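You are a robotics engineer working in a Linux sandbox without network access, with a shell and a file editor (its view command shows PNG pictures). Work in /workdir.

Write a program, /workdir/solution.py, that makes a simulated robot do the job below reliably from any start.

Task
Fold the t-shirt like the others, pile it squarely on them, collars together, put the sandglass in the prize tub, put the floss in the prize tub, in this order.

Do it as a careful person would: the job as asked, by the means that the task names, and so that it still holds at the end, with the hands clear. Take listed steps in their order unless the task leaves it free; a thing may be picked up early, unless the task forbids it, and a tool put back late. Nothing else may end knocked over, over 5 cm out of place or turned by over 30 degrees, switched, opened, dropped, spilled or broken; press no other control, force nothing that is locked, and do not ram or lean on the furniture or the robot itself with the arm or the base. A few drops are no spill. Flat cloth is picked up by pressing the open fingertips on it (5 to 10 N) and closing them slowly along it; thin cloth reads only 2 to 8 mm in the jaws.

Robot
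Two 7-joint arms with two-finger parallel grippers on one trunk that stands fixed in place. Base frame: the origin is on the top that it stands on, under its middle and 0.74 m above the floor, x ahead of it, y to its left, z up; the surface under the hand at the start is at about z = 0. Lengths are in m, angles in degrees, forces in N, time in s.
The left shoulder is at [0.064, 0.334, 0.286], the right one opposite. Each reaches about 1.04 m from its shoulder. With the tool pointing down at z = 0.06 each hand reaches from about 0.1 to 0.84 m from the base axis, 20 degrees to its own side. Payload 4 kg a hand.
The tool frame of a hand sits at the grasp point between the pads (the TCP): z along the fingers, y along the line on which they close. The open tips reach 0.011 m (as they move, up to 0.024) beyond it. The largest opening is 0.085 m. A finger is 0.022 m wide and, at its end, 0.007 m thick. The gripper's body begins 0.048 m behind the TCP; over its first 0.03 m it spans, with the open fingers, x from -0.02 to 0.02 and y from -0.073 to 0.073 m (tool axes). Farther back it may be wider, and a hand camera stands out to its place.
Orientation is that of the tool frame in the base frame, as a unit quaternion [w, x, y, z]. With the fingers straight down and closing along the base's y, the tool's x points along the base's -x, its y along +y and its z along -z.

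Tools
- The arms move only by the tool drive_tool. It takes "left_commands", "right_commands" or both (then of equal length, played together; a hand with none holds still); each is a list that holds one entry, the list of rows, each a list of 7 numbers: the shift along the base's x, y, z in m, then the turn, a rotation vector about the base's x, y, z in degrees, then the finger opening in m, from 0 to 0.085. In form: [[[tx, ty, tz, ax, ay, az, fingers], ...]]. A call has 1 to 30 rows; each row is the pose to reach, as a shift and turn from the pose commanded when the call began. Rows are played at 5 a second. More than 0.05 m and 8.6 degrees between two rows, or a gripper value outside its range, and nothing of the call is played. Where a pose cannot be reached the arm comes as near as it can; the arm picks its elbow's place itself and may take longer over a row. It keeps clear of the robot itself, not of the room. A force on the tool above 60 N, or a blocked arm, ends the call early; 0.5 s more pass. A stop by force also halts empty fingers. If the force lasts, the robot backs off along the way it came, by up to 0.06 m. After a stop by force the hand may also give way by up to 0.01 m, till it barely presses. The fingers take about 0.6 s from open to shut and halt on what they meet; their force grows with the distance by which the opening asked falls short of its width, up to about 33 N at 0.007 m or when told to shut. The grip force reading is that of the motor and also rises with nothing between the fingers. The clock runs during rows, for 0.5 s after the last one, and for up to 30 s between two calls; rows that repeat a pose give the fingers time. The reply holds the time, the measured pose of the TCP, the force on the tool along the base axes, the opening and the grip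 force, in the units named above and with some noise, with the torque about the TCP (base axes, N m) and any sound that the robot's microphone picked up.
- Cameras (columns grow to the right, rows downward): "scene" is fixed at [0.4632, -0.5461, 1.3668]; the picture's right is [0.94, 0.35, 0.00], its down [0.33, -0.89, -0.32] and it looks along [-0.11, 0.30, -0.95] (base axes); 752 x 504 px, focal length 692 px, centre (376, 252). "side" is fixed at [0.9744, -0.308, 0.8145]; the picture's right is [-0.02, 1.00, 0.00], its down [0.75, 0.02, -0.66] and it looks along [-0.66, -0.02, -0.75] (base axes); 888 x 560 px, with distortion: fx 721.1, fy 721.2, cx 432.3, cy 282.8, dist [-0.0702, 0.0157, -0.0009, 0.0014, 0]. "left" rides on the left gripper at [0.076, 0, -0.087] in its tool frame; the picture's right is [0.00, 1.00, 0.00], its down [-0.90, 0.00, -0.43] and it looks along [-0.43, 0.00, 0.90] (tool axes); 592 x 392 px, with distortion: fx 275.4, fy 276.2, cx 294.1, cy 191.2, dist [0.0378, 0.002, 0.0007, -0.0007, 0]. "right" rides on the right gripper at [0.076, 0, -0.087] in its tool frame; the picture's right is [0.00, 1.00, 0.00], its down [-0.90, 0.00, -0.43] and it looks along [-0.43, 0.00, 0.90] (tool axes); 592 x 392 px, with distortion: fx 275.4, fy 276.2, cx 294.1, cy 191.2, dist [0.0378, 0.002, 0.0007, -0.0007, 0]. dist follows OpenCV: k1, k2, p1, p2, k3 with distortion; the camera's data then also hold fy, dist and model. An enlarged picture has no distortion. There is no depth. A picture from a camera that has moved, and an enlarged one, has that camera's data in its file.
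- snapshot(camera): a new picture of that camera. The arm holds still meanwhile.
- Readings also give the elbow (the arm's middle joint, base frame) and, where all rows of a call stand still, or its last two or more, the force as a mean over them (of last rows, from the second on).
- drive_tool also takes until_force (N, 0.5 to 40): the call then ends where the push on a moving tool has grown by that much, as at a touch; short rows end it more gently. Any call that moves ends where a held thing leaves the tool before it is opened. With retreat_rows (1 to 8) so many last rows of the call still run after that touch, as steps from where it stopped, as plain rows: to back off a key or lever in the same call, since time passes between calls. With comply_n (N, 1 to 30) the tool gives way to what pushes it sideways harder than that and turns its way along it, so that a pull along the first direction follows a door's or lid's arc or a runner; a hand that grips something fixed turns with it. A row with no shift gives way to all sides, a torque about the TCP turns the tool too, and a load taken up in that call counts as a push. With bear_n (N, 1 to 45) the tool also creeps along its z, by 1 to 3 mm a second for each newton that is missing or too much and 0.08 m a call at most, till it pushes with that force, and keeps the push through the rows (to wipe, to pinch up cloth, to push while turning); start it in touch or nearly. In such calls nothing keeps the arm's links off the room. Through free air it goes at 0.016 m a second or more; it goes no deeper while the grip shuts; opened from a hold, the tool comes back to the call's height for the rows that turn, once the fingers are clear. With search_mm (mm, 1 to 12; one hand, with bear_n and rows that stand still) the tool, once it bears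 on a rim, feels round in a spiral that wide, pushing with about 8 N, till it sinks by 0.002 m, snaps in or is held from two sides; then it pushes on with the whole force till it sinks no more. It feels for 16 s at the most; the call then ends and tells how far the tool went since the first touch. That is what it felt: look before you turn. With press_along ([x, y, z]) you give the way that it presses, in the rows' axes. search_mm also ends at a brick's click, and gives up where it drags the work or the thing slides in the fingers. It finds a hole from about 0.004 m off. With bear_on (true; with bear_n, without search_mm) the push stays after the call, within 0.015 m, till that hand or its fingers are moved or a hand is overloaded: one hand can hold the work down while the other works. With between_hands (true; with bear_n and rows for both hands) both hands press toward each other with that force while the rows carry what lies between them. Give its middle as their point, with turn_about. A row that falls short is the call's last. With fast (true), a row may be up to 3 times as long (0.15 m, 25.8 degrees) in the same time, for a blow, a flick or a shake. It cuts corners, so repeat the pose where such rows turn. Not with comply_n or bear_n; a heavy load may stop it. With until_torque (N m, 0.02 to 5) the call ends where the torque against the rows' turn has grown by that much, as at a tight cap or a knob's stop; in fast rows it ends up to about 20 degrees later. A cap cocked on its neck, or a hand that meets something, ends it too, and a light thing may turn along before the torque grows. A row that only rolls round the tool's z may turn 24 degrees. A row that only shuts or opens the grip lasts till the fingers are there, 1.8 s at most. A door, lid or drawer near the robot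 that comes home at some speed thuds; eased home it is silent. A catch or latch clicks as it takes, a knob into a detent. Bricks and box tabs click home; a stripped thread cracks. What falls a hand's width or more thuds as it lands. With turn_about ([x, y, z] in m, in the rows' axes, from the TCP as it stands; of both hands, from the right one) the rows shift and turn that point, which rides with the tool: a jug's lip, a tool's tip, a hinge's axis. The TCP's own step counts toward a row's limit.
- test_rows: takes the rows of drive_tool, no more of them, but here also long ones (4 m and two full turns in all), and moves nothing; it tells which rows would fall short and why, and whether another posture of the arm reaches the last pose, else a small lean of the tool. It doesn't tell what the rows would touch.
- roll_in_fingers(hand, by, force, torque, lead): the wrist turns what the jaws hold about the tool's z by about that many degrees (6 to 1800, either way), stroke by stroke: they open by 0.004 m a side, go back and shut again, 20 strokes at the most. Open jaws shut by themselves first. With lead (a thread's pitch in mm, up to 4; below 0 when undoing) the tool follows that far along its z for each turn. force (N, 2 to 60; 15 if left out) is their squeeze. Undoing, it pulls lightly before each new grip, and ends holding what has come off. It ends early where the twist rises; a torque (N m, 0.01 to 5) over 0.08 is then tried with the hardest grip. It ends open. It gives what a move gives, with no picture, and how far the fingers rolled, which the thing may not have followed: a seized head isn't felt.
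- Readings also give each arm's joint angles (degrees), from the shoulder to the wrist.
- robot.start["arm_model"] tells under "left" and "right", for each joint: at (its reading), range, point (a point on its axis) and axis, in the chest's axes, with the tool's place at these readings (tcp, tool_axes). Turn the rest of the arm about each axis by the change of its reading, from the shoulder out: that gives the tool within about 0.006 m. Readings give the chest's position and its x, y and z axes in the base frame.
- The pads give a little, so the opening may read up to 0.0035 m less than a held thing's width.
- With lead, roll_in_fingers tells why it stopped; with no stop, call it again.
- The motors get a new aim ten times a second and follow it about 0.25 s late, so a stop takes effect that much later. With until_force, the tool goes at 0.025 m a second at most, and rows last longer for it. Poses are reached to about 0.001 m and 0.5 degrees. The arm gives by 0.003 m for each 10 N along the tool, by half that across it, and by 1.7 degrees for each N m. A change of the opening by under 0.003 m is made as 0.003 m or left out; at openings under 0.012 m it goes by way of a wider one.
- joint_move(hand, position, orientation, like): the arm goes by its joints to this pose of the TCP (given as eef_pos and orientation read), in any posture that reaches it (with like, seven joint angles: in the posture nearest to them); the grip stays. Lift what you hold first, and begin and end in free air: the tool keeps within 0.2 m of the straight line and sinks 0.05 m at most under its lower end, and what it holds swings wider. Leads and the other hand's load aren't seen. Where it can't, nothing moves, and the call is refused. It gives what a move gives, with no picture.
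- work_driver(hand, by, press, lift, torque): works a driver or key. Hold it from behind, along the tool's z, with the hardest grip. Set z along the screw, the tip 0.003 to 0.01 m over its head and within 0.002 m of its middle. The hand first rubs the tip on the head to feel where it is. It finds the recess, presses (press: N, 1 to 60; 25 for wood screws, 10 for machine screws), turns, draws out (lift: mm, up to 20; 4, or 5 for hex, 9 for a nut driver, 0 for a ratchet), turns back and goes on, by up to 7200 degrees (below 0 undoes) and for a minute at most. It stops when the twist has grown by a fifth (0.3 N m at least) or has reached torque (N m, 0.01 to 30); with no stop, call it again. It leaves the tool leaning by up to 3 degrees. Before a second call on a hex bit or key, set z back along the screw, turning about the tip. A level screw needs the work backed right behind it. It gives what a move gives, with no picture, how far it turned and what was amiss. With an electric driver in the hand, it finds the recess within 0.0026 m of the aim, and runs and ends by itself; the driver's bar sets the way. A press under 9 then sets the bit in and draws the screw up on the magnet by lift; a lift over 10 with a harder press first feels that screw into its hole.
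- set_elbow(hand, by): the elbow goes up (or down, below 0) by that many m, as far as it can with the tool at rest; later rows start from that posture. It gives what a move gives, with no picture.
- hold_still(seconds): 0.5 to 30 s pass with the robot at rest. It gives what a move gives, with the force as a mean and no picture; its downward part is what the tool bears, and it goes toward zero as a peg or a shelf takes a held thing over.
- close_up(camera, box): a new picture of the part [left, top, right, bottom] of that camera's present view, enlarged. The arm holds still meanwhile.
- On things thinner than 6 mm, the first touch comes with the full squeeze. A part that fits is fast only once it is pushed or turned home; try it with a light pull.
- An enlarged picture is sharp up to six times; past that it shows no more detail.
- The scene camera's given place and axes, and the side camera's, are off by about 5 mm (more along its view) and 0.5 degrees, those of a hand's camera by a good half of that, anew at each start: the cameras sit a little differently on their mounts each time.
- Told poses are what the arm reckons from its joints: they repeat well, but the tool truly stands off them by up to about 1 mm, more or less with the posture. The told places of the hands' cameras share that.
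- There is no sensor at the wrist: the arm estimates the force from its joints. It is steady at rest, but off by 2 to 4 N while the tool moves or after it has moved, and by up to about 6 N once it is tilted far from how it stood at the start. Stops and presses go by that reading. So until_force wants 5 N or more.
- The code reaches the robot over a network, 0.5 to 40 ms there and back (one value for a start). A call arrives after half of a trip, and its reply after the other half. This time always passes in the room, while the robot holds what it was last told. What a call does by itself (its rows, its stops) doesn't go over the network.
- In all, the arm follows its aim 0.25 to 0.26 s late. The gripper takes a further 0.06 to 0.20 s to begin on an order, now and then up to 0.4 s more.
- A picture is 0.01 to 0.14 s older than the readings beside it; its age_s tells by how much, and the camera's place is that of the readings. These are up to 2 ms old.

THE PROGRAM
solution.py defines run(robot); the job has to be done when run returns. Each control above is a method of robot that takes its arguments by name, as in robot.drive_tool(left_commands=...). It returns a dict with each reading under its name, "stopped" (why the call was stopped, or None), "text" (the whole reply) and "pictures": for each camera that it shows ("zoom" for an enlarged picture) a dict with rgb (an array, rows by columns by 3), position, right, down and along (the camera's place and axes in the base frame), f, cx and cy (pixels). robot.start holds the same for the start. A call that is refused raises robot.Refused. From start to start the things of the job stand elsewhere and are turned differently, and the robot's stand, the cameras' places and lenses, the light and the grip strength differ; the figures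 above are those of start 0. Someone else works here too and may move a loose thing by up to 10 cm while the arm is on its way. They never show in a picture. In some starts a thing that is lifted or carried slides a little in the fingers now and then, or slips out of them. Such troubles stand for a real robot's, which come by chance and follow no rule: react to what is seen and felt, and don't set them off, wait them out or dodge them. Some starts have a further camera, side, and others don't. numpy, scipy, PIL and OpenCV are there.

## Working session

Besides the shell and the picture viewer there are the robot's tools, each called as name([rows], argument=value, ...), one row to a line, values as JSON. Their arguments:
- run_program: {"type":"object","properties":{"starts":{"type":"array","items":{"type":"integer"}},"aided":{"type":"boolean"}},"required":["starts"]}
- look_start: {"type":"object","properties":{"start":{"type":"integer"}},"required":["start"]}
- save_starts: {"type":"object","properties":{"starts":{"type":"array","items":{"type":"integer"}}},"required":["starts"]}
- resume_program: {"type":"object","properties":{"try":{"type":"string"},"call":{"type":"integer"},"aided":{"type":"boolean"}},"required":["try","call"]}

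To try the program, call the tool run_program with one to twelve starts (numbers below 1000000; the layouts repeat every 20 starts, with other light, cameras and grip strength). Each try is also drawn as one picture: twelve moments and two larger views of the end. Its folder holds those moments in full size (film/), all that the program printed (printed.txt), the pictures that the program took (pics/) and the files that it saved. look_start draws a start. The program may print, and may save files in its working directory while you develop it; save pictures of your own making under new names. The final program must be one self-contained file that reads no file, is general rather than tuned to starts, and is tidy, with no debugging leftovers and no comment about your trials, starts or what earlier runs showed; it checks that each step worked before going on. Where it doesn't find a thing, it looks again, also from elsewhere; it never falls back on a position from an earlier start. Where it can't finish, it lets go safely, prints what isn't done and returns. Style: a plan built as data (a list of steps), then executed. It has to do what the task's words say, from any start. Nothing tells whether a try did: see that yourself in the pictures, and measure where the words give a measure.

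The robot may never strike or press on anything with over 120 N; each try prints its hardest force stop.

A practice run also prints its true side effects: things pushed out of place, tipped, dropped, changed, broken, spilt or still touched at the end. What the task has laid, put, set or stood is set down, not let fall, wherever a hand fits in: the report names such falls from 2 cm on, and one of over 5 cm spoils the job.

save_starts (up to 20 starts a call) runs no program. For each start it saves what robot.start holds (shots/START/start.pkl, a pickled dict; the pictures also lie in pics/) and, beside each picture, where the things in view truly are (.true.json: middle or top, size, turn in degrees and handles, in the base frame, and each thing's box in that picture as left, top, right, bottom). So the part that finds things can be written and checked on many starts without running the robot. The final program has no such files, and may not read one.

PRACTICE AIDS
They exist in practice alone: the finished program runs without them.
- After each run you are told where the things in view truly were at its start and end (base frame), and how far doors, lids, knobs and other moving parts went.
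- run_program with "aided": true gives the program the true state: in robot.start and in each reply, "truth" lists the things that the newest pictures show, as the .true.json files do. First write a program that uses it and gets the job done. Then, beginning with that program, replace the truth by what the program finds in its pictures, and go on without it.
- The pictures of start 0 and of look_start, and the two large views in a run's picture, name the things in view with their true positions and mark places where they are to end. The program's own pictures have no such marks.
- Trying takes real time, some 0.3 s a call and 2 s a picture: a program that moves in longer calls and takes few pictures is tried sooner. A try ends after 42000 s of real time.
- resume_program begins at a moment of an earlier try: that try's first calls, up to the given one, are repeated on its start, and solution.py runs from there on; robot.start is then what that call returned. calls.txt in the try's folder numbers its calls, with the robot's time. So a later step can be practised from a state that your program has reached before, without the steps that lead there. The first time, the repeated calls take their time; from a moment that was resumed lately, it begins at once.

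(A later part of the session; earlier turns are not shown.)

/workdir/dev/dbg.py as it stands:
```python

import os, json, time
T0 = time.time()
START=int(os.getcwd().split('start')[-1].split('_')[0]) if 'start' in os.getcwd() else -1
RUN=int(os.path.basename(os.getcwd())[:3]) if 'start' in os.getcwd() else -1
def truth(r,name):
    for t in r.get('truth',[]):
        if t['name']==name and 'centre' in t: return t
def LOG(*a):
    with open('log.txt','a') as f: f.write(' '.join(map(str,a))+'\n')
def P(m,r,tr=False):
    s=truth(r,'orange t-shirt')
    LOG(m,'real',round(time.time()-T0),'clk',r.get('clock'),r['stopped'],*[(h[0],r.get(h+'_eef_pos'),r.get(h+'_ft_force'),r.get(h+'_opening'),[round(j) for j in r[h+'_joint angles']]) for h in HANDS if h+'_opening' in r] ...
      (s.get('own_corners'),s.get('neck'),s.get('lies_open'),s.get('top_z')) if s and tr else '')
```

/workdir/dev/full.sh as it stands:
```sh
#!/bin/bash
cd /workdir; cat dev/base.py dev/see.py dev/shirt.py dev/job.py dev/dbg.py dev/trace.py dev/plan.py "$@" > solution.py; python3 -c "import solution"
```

```bash
cd /workdir; cat dev/job.py
```

```text
# ---------------------------------------------------------------- handling cloth

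HOVER = 0.16            # the height at which empty hands come over their work
ON_CLOTH = 0.029        # the height of the TCP when the fingertips just meet flat cloth
CAMERAS_APART = {"left": 270.0, "right": 90.0}      # yaws that let the hands work side by side
SIGNS = {"tub": (green, 0.002), "sandglass": (purple, 0.00012), "floss": (blue, 0.00012)}    # colour, least area
PLACES = np.array(list(itertools.product(np.arange(0.14, 0.72, 0.015), np.arange(-0.39, 0.4, 0.015))))


@dataclass
class Prize:
    """A small thing: how high it stands, and where it goes in the tub, from the tub's middle."""
    height: float
    spot: tuple
    neighbour: str


PRIZES = {"sandglass": Prize(0.07, (0.026, 0.017), "floss"), "floss": Prize(0.042, (0.02, 0.008), "sandglass")}
FLOOR, RIM = 0.006, 0.037       # the heights of the tub's and the tray's floors, and of the tub's rim


@dataclass
class Sling:
    """Cloth in one or two hands: a frame between them, and each hand's offset and yaw in that frame."""
    frame: Frame
    offset: dict
    yaw: dict

    def leg(self, frame, z, lean=0.0, **pace):
        return {hand: easy(hand, at(frame.world(offset), z), frame.angle + self.yaw[hand], lean=lean)
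                for hand, offset in self.offset.items()} | pace


def pair_frame(points, left_side):
    """The frame between two hands' points that has the left hand on the given side of its x."""
    across = 90 + wrap(heading(points["left"] - points["right"]) - 90)
    return Frame((points["left"] + points["right"]) / 2, across - 90 * left_side)


def drape(span, depth, width):
    """The room that hanging cloth takes when it is drawn down onto the table."""
    return mirrored([(-0.02, span / 2 + 0.03), (0.7 * depth, width / 2), (depth, min(0.12, width / 2))])


class Job:
    """The robot's knowledge of the table and the skills that the plan's steps call."""

    def __init__(self, robot):
        self.arms = Arms(robot)
        self.eyes = Eyes(robot, self.arms)
        self.room = self.pile = self.shirt = None
        self.places = {}

    # ---- the table

    def survey(self):
        """Finds the things on the table and the free room between them."""
        for x, spread in ((0.49, 0.22), (0.4, 0.2), (0.56, 0.32)):
            pictures = self.eyes.look_with_both(x, spread)
            rgb, seen = top_view(pictures)
            edge = far_edge(rgb, seen)
            seen &= painted(rectangle(0.1, edge + 0.05, -0.7, 0.7))
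            things = {name: blobs(colour(rgb) & seen, least) for name, (colour, least) in SIGNS.items()}
            piles = [mask for mask, _ in folded_shirts(rgb, seen)]
            if all(things.values()) and (piles or self.pile):
                break
        else:
            raise Trouble("not everything on the table can be found")
        self.places.update({name: points_of(found[0]).mean(0) for name, found in things.items()})
        if self.pile is None:
            self.measure_pile(max((points_of(mask).mean(0) for mask in piles), key=lambda xy: xy[1]))
        loose = blobs(orange(rgb) & seen & ~self.pile.zone(0.04), 0.002)
        self.places["shirt"] = points_of(loose[0]).mean(0) if loose else self.pile.frame.origin
        taken = (self.pile.zone(0.015) | things["tub"][0] | grown(things["sandglass"][0] | things["floss"][0], 0.03)
                 | painted(rectangle(edge + 0.03, 0.85, -0.75, 0.75)) | painted(rectangle(0.0, 0.07, -0.75, 0.75)))
        for hand in HANDS:
            taken |= painted(SHOULDER[hand][:2] + 0.06 * toward(np.arange(0, 360, 30)))
        self.room = distance_to(taken) - distance_to(~taken)

    def pile_view(self, xy, height, **how):
        picture = self.eyes.look(xy, height, ["left"], **how)
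        found = folded_shirts(*top_view([picture], 0.05))
        if not found:
            return None
        return picture, min(found, key=lambda shirt: norm(points_of(shirt[0]).mean(0) - xy))

    def measure_pile(self, xy):
        """Measures the pile from above; the first time also its height, from its print seen from two places."""
        for height in (0.5, 0.6, 0.55):
            view = self.pile_view(xy, height)
            middle = points_of(view[1][0]).mean(0) if view else xy
            if view and norm(middle - view[0]["position"][:2]) < 0.06:
                break
            xy = middle
        if view is None:
            raise Trouble("the pile is not in view")
        picture, (mask, tooth) = view
        top = self.pile.top if self.pile else self.pile_height(picture, tooth, middle)
        scale = (picture["position"][2] - top) / (picture["position"][2] - 0.05)
        rescaled = lambda points: picture["position"][:2] + (points - picture["position"][:2]) * scale
        frame, length, width = enclosing_box(rescaled(contour_of(mask)))
        frame.angle = wrap(frame.angle + 180 * (frame.local(rescaled(points_of(tooth))).mean(0)[0] < 0))
        self.pile = Pile(frame, length, width, top)

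    def pile_height(self, picture, tooth, xy):
        other = self.pile_view(xy + (0.02, -0.2), 0.57, yaws=[180])
        if other is None:
            raise Trouble("the pile's height cannot be measured")
        rays = [(p["position"], unit(at(points_of(mark).mean(0), 0.05) - p["position"]))
                for p, mark in ((picture, tooth), (other[0], other[1][1]))]
        across = [np.eye(3) - np.outer(ray, ray) for _, ray in rays]
        return np.linalg.solve(sum(across), sum(m @ start for m, (start, _) in zip(across, rays)))[2]

    def see_cloth(self, z=0.005):
        """Looks at the loose shirt, from further places as long as it is not wholly in view."""
        xy, pictures = self.places["shirt"], []
        for _ in range(4):
            xy = np.clip(xy, (0.28, -0.45), (0.6, 0.45))
            pictures.append(self.eyes.look(xy, 0.63))
            rgb, seen = top_view(pictures, z)
            found = blobs(orange(rgb) & seen & ~self.pile.zone(0.01), 0.01)
            found = [blob for blob in found if area_of(blob & ~self.pile.zone(0.06)) > 0.003]
            if not found:
                raise Spoiled("the shirt is not where it was left")
            cloth = Cloth(found[0])
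            cut = cloth.contour[sample(distance_to(~seen), cloth.contour) < 0.004]
            if not len(cut):
                break
            xy = (cut[np.argmax(norm(cut - xy))] + cloth.centre) / 2
        self.places["shirt"] = (cloth.points.min(0) + cloth.points.max(0)) / 2
        return cloth

    def find_place(self, footprint, stations, angles):
        """The frame in which a footprint has most room and the stations are easiest to reach, with its cost."""
        best, points = (np.inf, None), np.vstack([outline_points(footprint, 0.03), inner_points(footprint, 0.05)])
        for angle in angles:
            room = sample(self.room, Frame(PLACES[:, None], angle).world(points)).min(1)
            cost = 2 * np.maximum(0.02 - room, 0) + 0.15 * np.maximum(0.08 - room, 0) + 5e-5 * abs(wrap(angle, 90))
            likely = np.argsort(cost)[:400]
            cost = cost[likely] + effort(Frame(PLACES[likely], angle), stations)
            if cost.min() < best[0]:
                best = cost.min(), Frame(PLACES[likely[np.argmin(cost)]], angle)
        return best

    # ---- taking cloth up and laying it down

    def pinch(self, grips, opening=0.04, slide=(0.0, 0.0), level=0.0):
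        """Pinches cloth at {hand: (point, yaw)}; the hands slide so far while the fingers close."""
        def leg(z):
            return {hand: aim(at(xy, z), yaw, least_lean(hand, at(xy, level + ON_CLOTH), yaw, most=15), opening)
                    for hand, (xy, yaw) in grips.items()}

        if not self.arms.travel({hand: rest_pose(hand) for hand in HANDS} | leg(level + HOVER)):
            raise Trouble("the hands do not get to the cloth")
        self.arms.move(leg(level + 0.06), leg(level + ON_CLOTH), fast=True)
        closing = [{hand: aim(at(xy + np.multiply(slide, 1 - share) + 0.0006 * (-1) ** k, self.arms.pose[hand][2]),
                              grip=share * opening) for hand, (xy, _) in grips.items()}
                   for k, share in enumerate((0.75, 0.5, 0.3, 0.0, 0.0))]
        self.arms.move({hand: aim() for hand in grips} | {"rows": 2}, *closing, bear_n=7)
        self.arms.laden.update({hand: True for hand in grips})
        if len(self.holders()) < len(grips):
            self.release(grips)
            raise Trouble("the fingers missed the cloth")

    def holders(self):
        return [hand for hand in HANDS if self.arms.laden[hand] and self.arms.opening(hand) > 0.0015]

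    def release(self, hands, opening=0.03, back=(0.0, 0.0)):
        clear = {hand: self.arms.pose[hand] for hand in hands}
        clear = {hand: easy(hand, pose[:3] + at(back, 0.12), pose[3], lean=norm(pose[4:6]) * any(back))
                 for hand, pose in clear.items()}
        self.arms.move({hand: aim(grip=opening) for hand in hands}, clear, fast=True)
        self.arms.laden.update({hand: False for hand in hands})

    def carry(self, *legs):
        """Moves held cloth; if it slips from a hand, what is still held is laid down in the open."""
        hands = [hand for hand in HANDS if self.arms.laden[hand]]
        self.arms.move(*legs, fast=True)
        if self.arms.last["stopped"] or self.holders() != hands:
            self.lay_aside()
            raise Spoiled("the shirt slipped or the arms were stopped")

    def lay_aside(self):
        keeper = self.holders()[:1]
        free = [hand for hand in HANDS if self.arms.laden[hand] and hand not in keeper]
        if free:
            self.release(free)
            self.arms.move({hand: rest_pose(hand) for hand in free}, fast=True)
        for hand in keeper:
            pose = self.arms.pose[hand]
            target = self.place_strand(hand)
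            sling = Sling(Frame(pose[:2].copy(), target.angle), {hand: (0.0, 0.0)}, {hand: pose[3] - target.angle})
            self.arms.move(*self.laying(sling, pose[:2], target, 0.49), fast=True)
            self.release(keeper)

    @staticmethod
    def laying(sling, centre, target, depth):
        """The legs that hang cloth up over its centre and draw it down until the hands stand at the target."""
        start, first = sling.frame, target.ahead(depth + 0.045)
        lift = Frame(start.origin + 0.3 * (centre - start.origin), start.angle)
        high = Frame((centre + first.origin) / 2, start.angle + 0.4 * (target.angle - start.angle))
        return [sling.leg(lift, 0.17, step=0.06), sling.leg(high, depth + 0.06, step=0.07),
                sling.leg(first, depth + 0.06, step=0.05), sling.leg(first, depth + 0.055, rows=2),
                sling.leg(target.ahead(0.06), 0.075, step=0.06), sling.leg(target, 0.033, rows=2)]

    def lay(self, cloth, grips, start, target, depth):
        """Pinches at {hand: (point, heading)} and lays the cloth so that the start frame becomes the target."""
        turn = target.angle - start.angle
        offset = {hand: start.local(xy) for hand, (xy, _) in grips.items()}
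        yaws = {hand: best_yaw(hand, way, [(xy, 0), (xy, 0), (target.world(offset[hand]), turn)])
                for hand, (xy, way) in grips.items()}
        self.pinch({hand: (xy, yaws[hand]) for hand, (xy, _) in grips.items()})
        sling = Sling(start, offset, {hand: yaws[hand] - start.angle for hand in grips})
        self.carry(*self.laying(sling, cloth.centre, target, depth))
        self.release(grips, 0.04)
        self.places["shirt"] = target.world((depth / 2, 0.0))
        return {hand: target.world(offset[hand]) for hand in grips}

    # ---- spreading

    def place_strand(self, hand):
        stations = [(0.5, 0.03, {hand: (0.0, 0.0), OTHER[hand]: (0.46, 0.0)}), (0.4, 0.55, {hand: (0.5, 0.0)})]
        return self.find_place(drape(0.02, 0.5, 0.2), stations, -90 * SIDE[hand] + np.arange(-70, 71, 10))[1]

    def lay_by_tip(self, cloth, away_from):
        """Hangs the shirt from its farthest tip and draws it out; the end that trails is then a true corner."""
        tips = cloth.contour[::3]
        reach = {hand: strain(hand, at(tips, ON_CLOTH)) for hand in HANDS}
        tight = np.maximum(0.05 - sample(self.room, tips), 0)
        tip = tips[np.argmax(norm(tips - away_from) - 2 * tight - 3 * np.minimum(*reach.values()))]
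        xy, way = cloth.tip_grip(tip)
        hand = min(HANDS, key=lambda h: strain(h, at(xy, ON_CLOTH)) + 0.01 * abs(xy[1] - 0.33 * SIDE[h]))
        target = self.place_strand(hand)
        start = Frame(xy, target.angle + wrap(way - target.angle))
        return list(self.lay(cloth, {hand: (xy, way)}, start, target, 0.49).values())

    def lay_by_corners(self, cloth, corners, depth, width, next_stations):
        """Lays the shirt from two of its tips; gives where they end, in the same order."""
        grips = [cloth.tip_grip(corner) for corner in corners]
        hands = min(itertools.permutations(HANDS), key=lambda order: effort(
            TABLE, [(1.0, ON_CLOTH, {hand: xy for hand, (xy, _) in zip(order, grips)})])
            + 0.01 * sum(-SIDE[hand] * xy[1] for hand, (xy, _) in zip(order, grips)))
        points = {hand: xy for hand, (xy, _) in zip(hands, grips)}
        span, options = norm(points["left"] - points["right"]), []
        for side in (1, -1):
            held = {hand: np.array([0.0, side * SIDE[hand] * span / 2]) for hand in HANDS}
            stations = self.laying_stations(held, depth) + next_stations(held, *hands)
            options.append(self.find_place(drape(span, depth, width), stations,
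                                           90 - 90 * side + np.arange(-60, 61, 10)) + (side,))
        _, target, side = min(options, key=lambda option: option[0])
        ends = self.lay(cloth, dict(zip(hands, grips)), pair_frame(points, side), target, depth)
        return [ends[hand] for hand in hands]

    @staticmethod
    def laying_stations(held, depth):
        return [(0.3, 0.03, held), (0.4, depth + 0.05, {hand: xy + (depth, 0.0) for hand, xy in held.items()})]

    def lay_by_hem(self, cloth, frame):
        """Lays the shirt face down from its hem's corners: ready to fold, or else turned a quarter toward that."""
        grips = {side: cloth.tip_grip(cloth.tip_near(frame.world((0.0, 0.158 * side)))) for side in (1, -1)}
        face_down = -1 if self.face_up(cloth, frame) else 1
        half, options = norm(grips[1][0] - grips[-1][0]) / 2, []
        for side in (1, -1):
            taken = {hand: grips[face_down * side * SIDE[hand]] for hand in HANDS}
            points = {hand: xy for hand, (xy, _) in taken.items()}
            held = {hand: np.array([0.012, side * SIDE[hand] * half]) for hand in HANDS}
            swapped = [(1.0, 0.03, {hand: held[OTHER[hand]] for hand in HANDS})]
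            stations, angles = (FOLD_STATIONS, range(-40, 41, 5)) if side == 1 else (swapped, (90, 100, 260, 270))
            cost, target = self.find_place(SHIRT, self.laying_stations(held, 0.42) + stations, angles)
< truncated lines 271-272 >
... 4 * effort(TABLE, [(1.0, ON_CLOTH, points)]) + crossing + 0.15 * (side < 0)
            options.append((cost, taken, pair_frame(points, side), target.ahead(0.012)))
        _, taken, start, target = min(options, key=lambda option: option[0])
        self.lay(cloth, taken, start, target, 0.42)

    @staticmethod
    def face_up(cloth, frame):
        chest = painted(frame.world(rectangle(0.17, 0.37, -0.08, 0.08)))
        return area_of(cloth.print & chest) > 0.0008

    def ready_to_fold(self, cloth, match):
        return (match.cover > 0.975 and match.stray < 0.01 and not self.face_up(cloth, match.frame)
                and abs(match.frame.angle) < 50 and effort(match.frame, FOLD_STATIONS) < 0.12)

    def spread(self):
        """Unfolds the shirt corner by corner until it lies flat and face down with its hem toward the robot."""
        self.survey()
        ends, by_corners, by_hem = [], 0, 0
        for _ in range(14):
            cloth = self.see_cloth()
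            match = cloth.match(BODY, SHIRT, range(0, 360, 6))
            if self.ready_to_fold(cloth, match):
                self.shirt = match.frame
                return
            hem = match.frame.world([(0.0, 0.158), (0.0, -0.158)])
            hem_shows = match.cover > 0.72 and match.stray < 0.08 and all(
                norm(cloth.contour - corner).min() < 0.035 for corner in hem)
            anchor = cloth.tip_near(ends[0]) if ends else cloth.centre
            farthest = cloth.contour[np.argmax(norm(cloth.contour - anchor))]
            if hem_shows and by_hem < 3:
                self.lay_by_hem(cloth, match.frame)
                ends, by_hem = [], by_hem + 1
            elif len(ends) == 2 and by_corners < 3:
                across = leftward(unit(ends[1] - ends[0]))
                apex = cloth.contour[np.argmax(np.abs((cloth.contour - anchor) @ across))]
                ends = self.lay_by_corners(cloth, [anchor, apex], 0.42, 0.48, hem_stations)
                by_corners += 1
            elif len(ends) == 1 and norm(farthest - anchor) > 0.43:
                ends = self.lay_by_corners(cloth, [anchor, farthest], 0.32, 0.36, apex_stations)
            else:
                ends, by_corners, by_hem = self.lay_by_tip(cloth, anchor), 0, 0
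        raise Trouble("the shirt does not come to lie flat")

    # ---- folding

    def see_shirt(self, core, whole, z, least_cover=0.93, most_stray=0.04):
        """Looks at the shirt, which must have the given outline, and updates its frame."""
        cloth = self.see_cloth(z)
        match = cloth.match(core, whole, self.shirt.angle + np.arange(-24, 25, 6))
        if match.cover < least_cover or match.stray > most_stray:
            raise Spoiled("the shirt has not the shape that it should have by now")
        self.shirt = match.frame
        return cloth

    def pinch_edge(self, points, yaws, inward, bite, level=0.0):
        """Pinches an edge with one finger outside it, which sweeps the cloth against the other."""
        opening = bite + 0.012
        grips = {hand: xy + inward * (bite - opening / 2) for hand, xy in points.items()}
        self.pinch({hand: (xy, within_wrist(hand, xy, yaws[hand])) for hand, xy in grips.items()},
                   opening, inward * opening / 2, level)

    def fold_over(self, starts, ends, yaws, inward, end_height):
        """Takes an edge at the start points and lays it over at the end points, all in the shirt's frame."""
        bite, inward = 0.028, toward(self.shirt.angle + inward)
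        yaws = {hand: self.shirt.angle + yaws[hand] for hand in starts}
        self.pinch_edge({hand: self.shirt.world(xy) for hand, xy in starts.items()}, yaws, inward, bite)
        here = {hand: self.arms.pose[hand][:2].copy() for hand in starts}
        there = {hand: self.shirt.world(xy) - inward * bite for hand, xy in ends.items()}
        longest = max(norm(here[hand] - there[hand]) for hand in starts)
        arc = []
        for angle in np.linspace(0, np.pi, max(6, round(longest / 0.03)) + 1)[1:]:
            low, share = ON_CLOTH + (end_height - ON_CLOTH) * angle / np.pi, (1 - np.cos(angle)) / 2
            arc.append({hand: easy(hand, at(here[hand] + (there[hand] - here[hand]) * share,
                                            low + 0.38 * np.sin(angle) * norm(there[hand] - here[hand])), yaws[hand])
                        for hand in starts})
        self.carry(*arc, {hand: aim() for hand in starts})
        self.release(starts, 0.025)

    def fold_side(self, side, done):
        """Folds one side with its sleeve onto the back; the sides that are done lie folded already."""
        cloth = self.see_shirt(folded(BODY, done), folded(SHIRT, done), 0.005)
        local = self.shirt.local(cloth.contour)
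        sleeve = local[(local[:, 0] > 0.27) & (local[:, 0] < 0.36)]
        tip = sleeve[np.argmax(sleeve @ (0.25, side))]
        near, far = HANDS if side < 0 else HANDS[::-1]
        starts = {near: (0.018, cloth.extent(self.shirt, 1, side, (0.01, 0.035))), far: tip - (0.004, 0.006 * side)}
        lines = {near: HALF_WIDTH - 0.007, far: HALF_WIDTH - 0.001}
        ends = {hand: (a, 2 * side * lines[hand] - b) for hand, (a, b) in starts.items()}
        self.fold_over(starts, ends, {near: 180, far: 180}, -90 * side, 0.038)

    def fold_half(self):
        """Folds the collar end over onto the hem, which brings the front of the shirt on top."""
        strip = folded(BODY, (-1, 1))
        cloth = self.see_shirt(strip, strip, 0.01)
        lines = {hand: SIDE[hand] * HAND_SPREAD for hand in HANDS}
        starts = {hand: (cloth.extent(self.shirt, 0, 1, (b, b + 0.01 * SIDE[hand])), b) for hand, b in lines.items()}
        ends = {hand: (cloth.extent(self.shirt, 0, -1, (b - 0.01, b + 0.01)) + 0.005, b) for hand, b in lines.items()}
        self.fold_over(starts, ends, CAMERAS_APART, 180, 0.04)
        self.places["shirt"] = self.shirt.world((0.1, 0.0))

    def pile_up(self):
        """Lifts the folded shirt by its collar end and draws it down onto the pile, fold first."""
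        self.measure_pile(self.pile.frame.origin)
        cloth = self.see_shirt(PACKET, PACKET, 0.015, 0.9, 0.06)
        if area_of(cloth.print) < 0.003:
            raise Spoiled("the print does not show on the folded shirt")
        frame, pile, bite = self.shirt, self.pile, 0.036
        edge = {hand: (cloth.extent(frame, 0, -1, SIDE[hand] * HAND_SPREAD + np.array([-0.01, 0.01])),
                       SIDE[hand] * HAND_SPREAD) for hand in HANDS}
        self.pinch_edge({hand: frame.world(xy) for hand, xy in edge.items()},
                        {hand: frame.angle + CAMERAS_APART[hand] for hand in HANDS}, toward(frame.angle), bite)
        start, end, top = frame.ahead(bite), pile.frame.ahead(-0.098), pile.top
        sling = Sling(start, {hand: (0.0, SIDE[hand] * HAND_SPREAD) for hand in HANDS}, CAMERAS_APART)
        self.carry(sling.leg(start.ahead(0.045), 0.13, step=0.05), sling.leg(start.ahead(0.155), 0.25, step=0.05),
                   sling.leg(start.ahead(0.165), top + 0.28, step=0.05),
                   sling.leg(end.ahead(0.225), top + 0.28, step=0.05), sling.leg(end.ahead(0.225), top + 0.275, rows=2),
                   sling.leg(end.ahead(0.215), top + 0.218, step=0.03),
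                   sling.leg(end.ahead(0.06), top + 0.088, 15, step=0.03),
                   sling.leg(end, top + 0.036, 25, step=0.03), {hand: aim() for hand in HANDS})
        self.release(HANDS, back=-0.02 * toward(end.angle))
        self.check_pile()

    def check_pile(self):
        picture = self.eyes.look(self.pile.frame.origin, 0.52, ["left"])
        rgb, seen = top_view([picture], self.pile.top + 0.012)
        found = blobs(orange(rgb) & seen & self.pile.zone(0.15), 0.015)
        if not found:
            raise Spoiled("the pile is not in view")
        cloth = Cloth(found[0])
        if area_of(cloth.mask & ~self.pile.zone(0.025)) > 0.0004 or area_of(cloth.print) < 0.003:
            raise Spoiled("the shirt does not lie squarely on the pile")

    # ---- the prizes

    def sign_of(self, name, picture, z, near):
        """The points of a thing's colour in a picture, taken at the height z, or None."""
        rgb, seen = top_view([picture], z)
        colour, least = SIGNS[name]
        found = blobs(colour(rgb) & seen & (distance_to(painted(near + rectangle(0, RES, 0, RES))) < 0.2), least / 2)
        if not found:
            return None
        close = grown(found[0], 0.055)
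        return np.vstack([points_of(blob) for blob in found if (blob & close).any()])

    def find(self, name, z, hand="right"):
        """Brings the camera straight over a thing; gives its box, with the picture."""
        for attempt in range(6):
            picture = self.eyes.look(self.places[name], z + 0.26, [hand])
            points = self.sign_of(name, picture, z, self.places[name])
            if points is None:
                self.survey()
                continue
            frame, length, width = enclosing_box(points)
            off, self.places[name] = norm(frame.origin - self.places[name]), frame.origin
            if off < 0.015:
                return frame, length, width, picture
        raise Trouble(f"the {name} cannot be found")

    def still_at(self, name, hand, z, frame, length, width):
        """Whether a thing, seen from where the hand is now, still lies in its box."""
        points = self.sign_of(name, self.eyes.picture(hand, NEAR_BOX), z, frame.origin)
        if points is None:
            return False
        inside = (np.abs(frame.local(points)) < (length / 2 + 0.008, width / 2 + 0.008)).all(1)
        return inside.mean() > (0.9 if name == "tub" else 0.4)

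    def touch_down(self, hand, z, step):
        """Lowers a hand to a height or until it meets something; tells if it met something."""
        self.arms.move({hand: aim(at(self.arms.pose[hand], z)), "step": step}, until_force=6)
        return bool(self.arms.last["stopped"])

    def grasp(self, name, hand):
        """Takes a prize across its narrow side; gives its height and the height of the TCP over its foot."""
        prize = PRIZES[name]
        frame, length, width, picture = self.find(name, FLOOR + prize.height, hand)
        slim = length > 1.45 * width
        standing = slim == (name == "floss")
        height = prize.height if standing else 0.022
        if not standing:
            frame, length, width = enclosing_box(self.sign_of(name, picture, height, frame.origin))
        neighbour = self.sign_of(prize.neighbour, picture, RIM, frame.origin)
        way = frame.angle if slim or not standing or neighbour is None else heading(neighbour.mean(0) - frame.origin)
        level = FLOOR + max(height - 0.01, 0.024)
        hover = easy(hand, at(frame.origin, FLOOR + height + 0.06), best_yaw(hand, way, [(frame.origin, 0)]), OPEN)
        if not self.arms.travel({hand: hover}):
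            raise Trouble(f"the hand does not get to the {name}")
        if not self.still_at(name, hand, FLOOR + height, frame, length, width):
            raise Trouble(f"the {name} has moved")
        self.arms.move({hand: aim(at(frame.origin, FLOOR + height + 0.035), grip=min(width + 0.026, OPEN))})
        if self.touch_down(hand, level, 0.005) and self.arms.position(hand)[2] > level + 0.008:
            self.release([hand], OPEN)
            raise Trouble(f"the fingers met something on their way to the {name}")
        shut = max(width - 0.012, 0.0)
        self.arms.move({hand: aim(grip=shut), "rows": 2})
        self.arms.laden[hand] = True
        if self.arms.opening(hand) < shut + 0.003:
            self.release([hand], width + 0.026)
            raise Trouble(f"the fingers missed the {name}")
        return self.arms.position(hand)[2] - FLOOR

    def check_held(self, name, hand):
        if self.arms.opening(hand) < self.arms.pose[hand][6] + 0.003:
            self.release([hand], 0.05)
            raise Trouble(f"the {name} slipped from the fingers")

    def in_tub(self, name, tub, picture):
        points = self.sign_of(name, picture, RIM, tub.origin)
        return points is not None and (np.abs(tub.local(points.mean(0))) < (0.052, 0.048)).all()

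    def spot_in_tub(self, name, tub, picture):
        """The prize's spot in that quarter of the tub which is farthest from the other prize."""
        prize = PRIZES[name]
        spots = tub.world(np.array(list(itertools.product((1, -1), repeat=2))) * prize.spot)
        if not self.in_tub(prize.neighbour, tub, picture):
            return spots[np.argmin(spots[:, 0])]
        other = self.sign_of(prize.neighbour, picture, RIM, tub.origin)
        return spots[np.argmax(norm(spots[:, None] - other).min(1))]

    def put_in_tub(self, name):
        """Sets a prize down in the tub and makes sure that it is there."""
        hand = "right"
        tub, length, width, picture = self.find("tub", RIM, hand)
        if self.in_tub(name, tub, picture):
            return
        spot = tub.local(self.spot_in_tub(name, tub, picture))
        hang = self.grasp(name, hand)
        high = RIM + PRIZES["sandglass"].height + hang
        self.arms.move({hand: aim(at(self.arms.pose[hand], high))})
        for _ in range(3):
            self.check_held(name, hand)
            xy = tub.world(spot)
            self.arms.move({hand: easy(hand, at(xy, high), best_yaw(hand, tub.angle, [(xy, 0)]))})
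            self.check_held(name, hand)
            if self.still_at("tub", hand, RIM, tub, length, width):
                break
            moved, length, width, _ = self.find("tub", RIM, hand)
            tub = Frame(moved.origin, tub.angle + wrap(moved.angle - tub.angle, 180))
        self.arms.move({hand: aim(at(self.arms.pose[hand], RIM + hang + 0.015))})
        self.check_held(name, hand)
        self.touch_down(hand, FLOOR + hang - 0.005, 0.003)
        self.release([hand], self.arms.opening(hand) + 0.012)
        self.places[name] = tub.world(spot)
        tub, _, _, picture = self.find("tub", RIM, hand)
        if not self.in_tub(name, tub, picture):
            raise Trouble(f"the {name} is not in the tub")

    def stand_clear(self):
        """Lets go of whatever is held, low over the table, and takes the hands away."""
        for hand in HANDS:
            if self.arms.laden[hand]:
                self.touch_down(hand, 0.035, 0.005)
                self.release([hand], 0.05)
        self.arms.travel({hand: rest_pose(hand) for hand in HANDS})



def apex_stations(held, keeper, other):
    """After a lay by two far tips, one hand takes its tip again and the other the corner that hung lowest."""
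    return [(0.7, 0.03, {keeper: held[keeper], other: (0.25, 0.0)})]


def hem_stations(held, keeper, other):
    """After a lay by a sleeve and a hem corner, the hem's corners may be needed in either hand."""
    corners = held[other], (0.3, held[other][1] * 1.4)
    return [(0.5, 0.03, dict(zip(order, corners))) for order in itertools.permutations(HANDS)]
```

```bash
cd /workdir; dev/full.sh; wc -l solution.py
```

```text
1223 solution.py
```

run_program(starts=[60,61,62,63,64,65,66,68])

```text
start 60: the program ran to its end; ended at 777 s after 340 calls; force stops 0; side effects: none; picture: runs/015_start60/film.png
truly, at the start (base frame, m): orange t-shirt middle [0.423, -0.061, 0.032], its own corners (two of the hem, then the upper outer ends) [[0.344, -0.065, 0.001], [0.416, -0.057, 0.001], [0.472, -0.159, 0.001], [0.368, 0.016, 0.001]], the middle of its top edge [0.507, -0.083, 0.005], 20% lying open; sandglass middle [0.536, -0.327, 0.041], turned -43.0 degrees; prize tub top [0.384, -0.394, 0.006], turned 111.0 degrees; floss middle [0.582, -0.369, 0.027], turned -43.0 degrees; prize tub middle [0.384, -0.394, 0.019], turned 111.0 degrees; white gift tray middle [0.561, -0.35, 0.006], turned -43.0 degrees
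truly, at the end (base frame, m): orange t-shirt middle [0.202, -0.293, 0.029], its own corners (two of the hem, then the upper outer ends) [[0.229, -0.281, 0.114], [0.184, -0.237, 0.018], [0.294, -0.327, 0.008], [0.198, -0.262, 0.007]], the middle of its top edge [0.17, -0.271, 0.001], 15% lying open; sandglass middle [0.536, -0.327, 0.041], turned -43.0 degrees; prize tub top [0.384, -0.394, 0.006], turned 111.0 degrees; floss middle [0.582, -0.369, 0.027], turned -43.0 degrees; folded orange t-shirt middle [0.447, 0.373, 0.041], turned 121.0 degrees; folded orange t-shirt middle [0.451, 0.375, 0.02], turned 119.0 degrees; white pile board middle [0.451, 0.372, 0.005], turned 120.0 degrees; prize tub middle [0.384, -0.394, 0.019], turned 111.0 degrees; white gift tray middle [0.561, -0.35, 0.006], turned -43.0 degrees
truly, parts that move: locker six door turns from 0 (shut) to 88 (open) degrees: 0 at the start, 0 to 0 on the way, 0 at the end
spread the t-shirt face down: row 1 steps farther than a row can; nothing moved
spread the t-shirt face down: the hands do not get to the cloth
spread the t-shirt face down: the hands do not get to the cloth
spread the t-shirt face down: the hands do not get to the cloth
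spread the t-shirt face down: the hands do not get to the cloth
spread the t-shirt face down: row 1 steps farther than a row can; nothing moved
spread the t-shirt face down: row 1 steps farther than a row can; nothing moved
spread the t-shirt face down: the hands do not get to the cloth
Not done: spread the t-shirt face down; fold in its right side; fold in its left side; fold it in half; lay it on the pile; put the sandglass in the prize tub; put the floss in the prize tub

start 61: the program ran to its end; ended at 480 s after 202 calls; force stops 0; side effects: none; picture: runs/015_start61/film.png
truly, at the start (base frame, m): orange t-shirt middle [0.467, 0.021, 0.032], its own corners (two of the hem, then the upper outer ends) [[0.546, 0.025, 0.001], [0.474, 0.017, 0.001], [0.418, 0.119, 0.001], [0.522, -0.056, 0.001]], the middle of its top edge [0.383, 0.043, 0.005], 21% lying open; sandglass middle [0.606, -0.323, 0.041], turned -90.0 degrees; prize tub top [0.454, -0.288, 0.006], turned 106.0 degrees; floss middle [0.605, -0.385, 0.027], turned -90.0 degrees; prize tub middle [0.454, -0.288, 0.019], turned 106.0 degrees; white gift tray middle [0.605, -0.357, 0.006], turned -90.0 degrees
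truly, at the end (base frame, m): orange t-shirt middle [0.53, 0.488, 0.064], its own corners (two of the hem, then the upper outer ends) [[0.418, 0.45, 0.059], [0.426, 0.537, 0.065], [0.6, 0.605, 0.05], [0.507, 0.488, 0.056]], the middle of its top edge [0.444, 0.488, 0.085], 28% lying open; sandglass middle [0.43, -0.263, 0.041], turned 106.0 degrees; prize tub top [0.454, -0.288, 0.006], turned 106.0 degrees; floss middle [0.468, -0.304, 0.027], turned -74.0 degrees; folded orange t-shirt middle [0.523, 0.475, 0.041], turned 90.0 degrees; prize tub middle [0.454, -0.288, 0.019], turned 106.0 degrees; folded orange t-shirt middle [0.525, 0.472, 0.02], turned 88.0 degrees; white pile board middle [0.536, 0.472, 0.005], turned 90.0 degrees; white gift tray middle [0.605, -0.357, 0.006], turned -90.0 degrees
spread the t-shirt face down: row 1 steps farther than a row can; nothing moved
spread the t-shirt face down: row 1 steps farther than a row can; nothing moved

start 62: the program ran to its end; ended at 823 s after 375 calls; force stops 0; side effects: none; picture: runs/015_start62/film.png
truly, at the start (base frame, m): orange t-shirt middle [0.467, -0.079, 0.032], its own corners (two of the hem, then the upper outer ends) [[0.546, -0.075, 0.001], [0.474, -0.083, 0.001], [0.418, 0.019, 0.001], [0.522, -0.156, 0.001]], the middle of its top edge [0.383, -0.057, 0.005], 21% lying open; sandglass middle [0.577, -0.342, 0.041], turned 43.0 degrees; prize tub top [0.447, -0.36, 0.006], turned 78.0 degrees; floss middle [0.622, -0.3, 0.027], turned 43.0 degrees; prize tub middle [0.447, -0.36, 0.019], turned 78.0 degrees
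truly, at the end (base frame, m): orange t-shirt middle [0.522, 0.346, 0.066], its own corners (two of the hem, then the upper outer ends) [[0.422, 0.287, 0.071], [0.423, 0.372, 0.059], [0.512, 0.425, 0.061], [0.564, 0.29, 0.06]], the middle of its top edge [0.413, 0.318, 0.062], 27% lying open; sandglass middle [0.427, -0.381, 0.041], turned 79.0 degrees; prize tub top [0.447, -0.36, 0.006], turned 78.0 degrees; floss middle [0.459, -0.341, 0.027], turned 79.0 degrees; folded orange t-shirt middle [0.508, 0.349, 0.041], turned 98.0 degrees; folded orange t-shirt middle [0.508, 0.341, 0.02], turned 95.0 degrees; prize tub middle [0.447, -0.36, 0.019], turned 78.0 degrees; white pile board middle [0.52, 0.347, 0.005], turned 97.0 degrees; white gift tray middle [0.602, -0.319, 0.006], turned 43.0 degrees; locker six door middle [0.244, 0.728, 0.367], turned to 0.0 degrees (shut 0.0, open 88.0)
truly, parts that move: locker six door turns from 0 (shut) to 88 (open) degrees: 0 at the start, 0 to 0 on the way, 0 at the end
spread the t-shirt face down: the shirt slipped or the arms were stopped
spread the t-shirt face down: the fingers missed the cloth
spread the t-shirt face down: the fingers missed the cloth
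spread the t-shirt face down: the fingers missed the cloth
spread the t-shirt face down: the fingers missed the cloth
fold it in half: the fingers missed the cloth

start 63: the program ran to its end; ended at 374 s after 169 calls; force stops 0; side effects: none; picture: runs/015_start63/film.png
truly, at the start (base frame, m): orange t-shirt middle [0.42, -0.107, 0.035], its own corners (two of the hem, then the upper outer ends) [[0.427, -0.063, 0.001], [0.447, -0.113, 0.002], [0.429, -0.223, 0.001], [0.362, -0.067, 0.001]], the middle of its top edge [0.419, -0.137, 0.056], 19% lying open; sandglass middle [0.579, -0.453, 0.041], turned -84.0 degrees; prize tub top [0.45, -0.384, 0.006], turned -93.0 degrees; floss middle [0.585, -0.515, 0.027], turned -84.0 degrees; prize tub middle [0.45, -0.384, 0.019], turned -93.0 degrees; white gift tray middle [0.582, -0.487, 0.006], turned -84.0 degrees
truly, at the end (base frame, m): orange t-shirt middle [0.446, -0.029, 0.008], its own corners (two of the hem, then the upper outer ends) [[0.227, -0.025, 0.027], [0.238, 0.038, 0.02], [0.567, 0.004, 0.015], [0.547, -0.095, 0.014]], the middle of its top edge [0.639, -0.053, 0.002], 51% lying open; sandglass middle [0.579, -0.453, 0.041], turned -84.0 degrees; prize tub top [0.45, -0.384, 0.006], turned -93.0 degrees; floss middle [0.585, -0.515, 0.027], turned -84.0 degrees; folded orange t-shirt middle [0.449, 0.323, 0.041], turned 121.0 degrees; folded orange t-shirt middle [0.453, 0.324, 0.02], turned 119.0 degrees; prize tub middle [0.45, -0.384, 0.019], turned -93.0 degrees; white pile board middle [0.453, 0.321, 0.005], turned 120.0 degrees; white gift tray middle [0.582, -0.487, 0.006], turned -84.0 degrees; locker six door middle [0.194, 0.678, 0.367], turned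 to 0.0 degrees (shut 0.0, open 88.0)
truly, parts that move: locker six door turns from 0 (shut) to 88 (open) degrees: 0 at the start, 0 to 0 on the way, 0 at the end
spread the t-shirt face down: row 1 steps farther than a row can; nothing moved
spread the t-shirt face down: the hands do not get to the cloth
fold it in half: the fingers missed the cloth
fold it in half: the fingers missed the cloth
fold it in half: the fingers missed the cloth
fold it in half: the fingers missed the cloth
Not done: fold it in half; lay it on the pile; put the sandglass in the prize tub; put the floss in the prize tub

start 64: the program ran to its end; ended at 1328 s after 543 calls; force stops 0; side effects: none; picture: runs/015_start64/film.png
truly, at the start (base frame, m): orange t-shirt middle [0.423, -0.111, 0.032], its own corners (two of the hem, then the upper outer ends) [[0.344, -0.115, 0.001], [0.416, -0.107, 0.001], [0.472, -0.209, 0.001], [0.368, -0.034, 0.001]], the middle of its top edge [0.507, -0.133, 0.005], 20% lying open; sandglass middle [0.582, -0.39, 0.041], turned -132.0 degrees; prize tub top [0.38, -0.437, 0.006], turned 104.0 degrees; floss middle [0.541, -0.436, 0.027], turned -132.0 degrees; prize tub middle [0.38, -0.437, 0.019], turned 104.0 degrees; white gift tray middle [0.559, -0.415, 0.006], turned -132.0 degrees
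truly, at the end (base frame, m): orange t-shirt middle [0.433, 0.331, 0.067], its own corners (two of the hem, then the upper outer ends) [[0.313, 0.323, 0.049], [0.342, 0.379, 0.051], [0.465, 0.418, 0.034], [0.498, 0.276, 0.069]], the middle of its top edge [0.356, 0.348, 0.067], 25% lying open; sandglass middle [0.358, -0.414, 0.041], turned 102.0 degrees; prize tub top [0.38, -0.437, 0.006], turned 104.0 degrees; floss middle [0.393, -0.452, 0.027], turned 104.0 degrees; folded orange t-shirt middle [0.456, 0.301, 0.041], turned 76.0 degrees; folded orange t-shirt middle [0.458, 0.3, 0.02], turned 73.0 degrees; white pile board middle [0.436, 0.323, 0.005], turned 79.0 degrees; prize tub middle [0.38, -0.437, 0.019], turned 104.0 degrees; white gift tray middle [0.559, -0.415, 0.006], turned -132.0 degrees; locker six door middle [0.194, 0.678, 0.367], turned to 0.0 degrees (shut 0.0, open 88.0)
truly, parts that move: locker six door turns from 0 (shut) to 88 (open) degrees: 0 at the start, 0 to 0 on the way, 0 at the end
spread the t-shirt face down: row 1 steps farther than a row can; nothing moved
spread the t-shirt face down: row 1 steps farther than a row can; nothing moved
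spread the t-shirt face down: row 1 steps farther than a row can; nothing moved
lay it on the pile: the shirt has not the shape that it should have by now
spread the t-shirt face down: row 1 steps farther than a row can; nothing moved
spread the t-shirt face down: row 1 steps farther than a row can; nothing moved

start 65: the program ran to its end; ended at 520 s after 227 calls; force stops 0; side effects: none; picture: runs/015_start65/film.png
truly, at the start (base frame, m): orange t-shirt middle [0.37, -0.033, 0.035], its own corners (two of the hem, then the upper outer ends) [[0.363, -0.077, 0.001], [0.343, -0.027, 0.002], [0.361, 0.083, 0.001], [0.428, -0.073, 0.001]], the middle of its top edge [0.371, -0.003, 0.056], 18% lying open; sandglass middle [0.515, -0.373, 0.041], turned 57.0 degrees; prize tub top [0.368, -0.311, 0.006], turned 89.0 degrees; floss middle [0.548, -0.321, 0.027], turned 57.0 degrees; prize tub middle [0.368, -0.311, 0.019], turned 89.0 degrees; white gift tray middle [0.533, -0.345, 0.006], turned 57.0 degrees
truly, at the end (base frame, m): orange t-shirt middle [0.158, -0.186, 0.028], its own corners (two of the hem, then the upper outer ends) [[0.232, -0.087, 0.002], [0.105, -0.091, 0.015], [0.148, -0.234, 0.006], [0.092, -0.109, 0.001]], the middle of its top edge [0.23, -0.247, 0.006], 19% lying open; sandglass middle [0.515, -0.373, 0.041], turned 57.0 degrees; prize tub top [0.368, -0.311, 0.006], turned 89.0 degrees; floss middle [0.548, -0.321, 0.027], turned 57.0 degrees; folded orange t-shirt middle [0.478, 0.419, 0.041], turned 89.0 degrees; folded orange t-shirt middle [0.48, 0.417, 0.02], turned 86.0 degrees; white pile board middle [0.481, 0.416, 0.005], turned 87.0 degrees; white gift tray middle [0.533, -0.345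, 0.006], turned 57.0 degrees; prize tub middle [0.368, -0.311, 0.019], turned 89.0 degrees
spread the t-shirt face down: the shirt slipped or the arms were stopped
spread the t-shirt face down: the shirt slipped or the arms were stopped
spread the t-shirt face down: row 1 steps farther than a row can; nothing moved
spread the t-shirt face down: the hands do not get to the cloth
spread the t-shirt face down: the hands do not get to the cloth
spread the t-shirt face down: the shirt is not where it was left
spread the t-shirt face down: the shirt is not where it was left
spread the t-shirt face down: the shirt is not where it was left
Not done: spread the t-shirt face down; fold in its right side; fold in its left side; fold it in half; lay it on the pile; put the sandglass in the prize tub; put the floss in the prize tub

start 66: the program ran to its end; ended at 1039 s after 434 calls; force stops 0; side effects: none; picture: runs/015_start66/film.png
truly, at the start (base frame, m): orange t-shirt middle [0.467, -0.029, 0.032], its own corners (two of the hem, then the upper outer ends) [[0.546, -0.025, 0.001], [0.474, -0.033, 0.001], [0.418, 0.069, 0.001], [0.522, -0.106, 0.001]], the middle of its top edge [0.383, -0.007, 0.005], 21% lying open; sandglass middle [0.62, -0.336, 0.041], turned -88.0 degrees; prize tub top [0.421, -0.337, 0.006], turned 87.0 degrees; floss middle [0.622, -0.398, 0.027], turned -88.0 degrees; prize tub middle [0.421, -0.337, 0.019], turned 87.0 degrees; white gift tray middle [0.621, -0.37, 0.006], turned -88.0 degrees
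truly, at the end (base frame, m): orange t-shirt middle [0.499, 0.38, 0.064], its own corners (two of the hem, then the upper outer ends) [[0.387, 0.395, 0.058], [0.435, 0.464, 0.067], [0.529, 0.468, 0.064], [0.505, 0.271, 0.049]], the middle of its top edge [0.395, 0.425, 0.052], 29% lying open; sandglass middle [0.404, -0.361, 0.041], turned -92.0 degrees; prize tub top [0.421, -0.337, 0.006], turned 87.0 degrees; floss middle [0.431, -0.316, 0.027], turned 87.0 degrees; folded orange t-shirt middle [0.494, 0.372, 0.041], turned 65.0 degrees; folded orange t-shirt middle [0.495, 0.363, 0.02], turned 62.0 degrees; prize tub middle [0.421, -0.337, 0.019], turned 87.0 degrees; white pile board middle [0.499, 0.366, 0.005], turned 64.0 degrees; white gift tray middle [0.621, -0.37, 0.006], turned -88.0 degrees
truly, parts that move: locker six door turns from 0 (shut) to 88 (open) degrees: 0 at the start, 0 to 0 on the way, 0 at the end; lab mailer left inner wall turns from 90 (shut) to 0 (open) degrees: 0 at the start, 0 to 0 on the way, 0 at the end
spread the t-shirt face down: row 1 steps farther than a row can; nothing moved
spread the t-shirt face down: row 1 steps farther than a row can; nothing moved
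spread the t-shirt face down: the hands do not get to the cloth
spread the t-shirt face down: the hands do not get to the cloth
spread the t-shirt face down: row 1 steps farther than a row can; nothing moved
spread the t-shirt face down: row 1 steps farther than a row can; nothing moved
spread the t-shirt face down: the fingers missed the cloth

start 68: the program ran to its end; ended at 245 s after 126 calls; force stops 0; side effects: none; picture: runs/015_start68/film.png
truly, at the start (base frame, m): orange t-shirt middle [0.473, -0.011, 0.032], its own corners (two of the hem, then the upper outer ends) [[0.394, -0.015, 0.001], [0.466, -0.007, 0.001], [0.522, -0.109, 0.001], [0.418, 0.066, 0.001]], the middle of its top edge [0.557, -0.033, 0.005], 20% lying open; sandglass middle [0.595, -0.368, 0.041], turned 50.0 degrees; prize tub top [0.437, -0.35, 0.006], turned 99.0 degrees; floss middle [0.635, -0.321, 0.027], turned 50.0 degrees; prize tub middle [0.437, -0.35, 0.019], turned 99.0 degrees; white gift tray middle [0.617, -0.342, 0.006], turned 50.0 degrees
truly, at the end (base frame, m): orange t-shirt middle [0.503, 0.4, 0.065], its own corners (two of the hem, then the upper outer ends) [[0.391, 0.369, 0.074], [0.411, 0.458, 0.065], [0.492, 0.492, 0.067], [0.528, 0.375, 0.066]], the middle of its top edge [0.395, 0.402, 0.059], 27% lying open; sandglass middle [0.414, -0.327, 0.041], turned -81.0 degrees; prize tub top [0.437, -0.35, 0.006], turned 99.0 degrees; floss middle [0.446, -0.369, 0.027], turned -82.0 degrees; folded orange t-shirt middle [0.497, 0.399, 0.041], turned 84.0 degrees; folded orange t-shirt middle [0.499, 0.401, 0.02], turned 82.0 degrees; prize tub middle [0.437, -0.35, 0.019], turned 99.0 degrees; white pile board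 middle [0.508, 0.394, 0.005], turned 84.0 degrees; white gift tray middle [0.617, -0.342, 0.006], turned 50.0 degrees
truly, parts that move: locker six door turns from 0 (shut) to 88 (open) degrees: 0 at the start, 0 to 0 on the way, 0 at the end
fold it in half: the fingers missed the cloth
```

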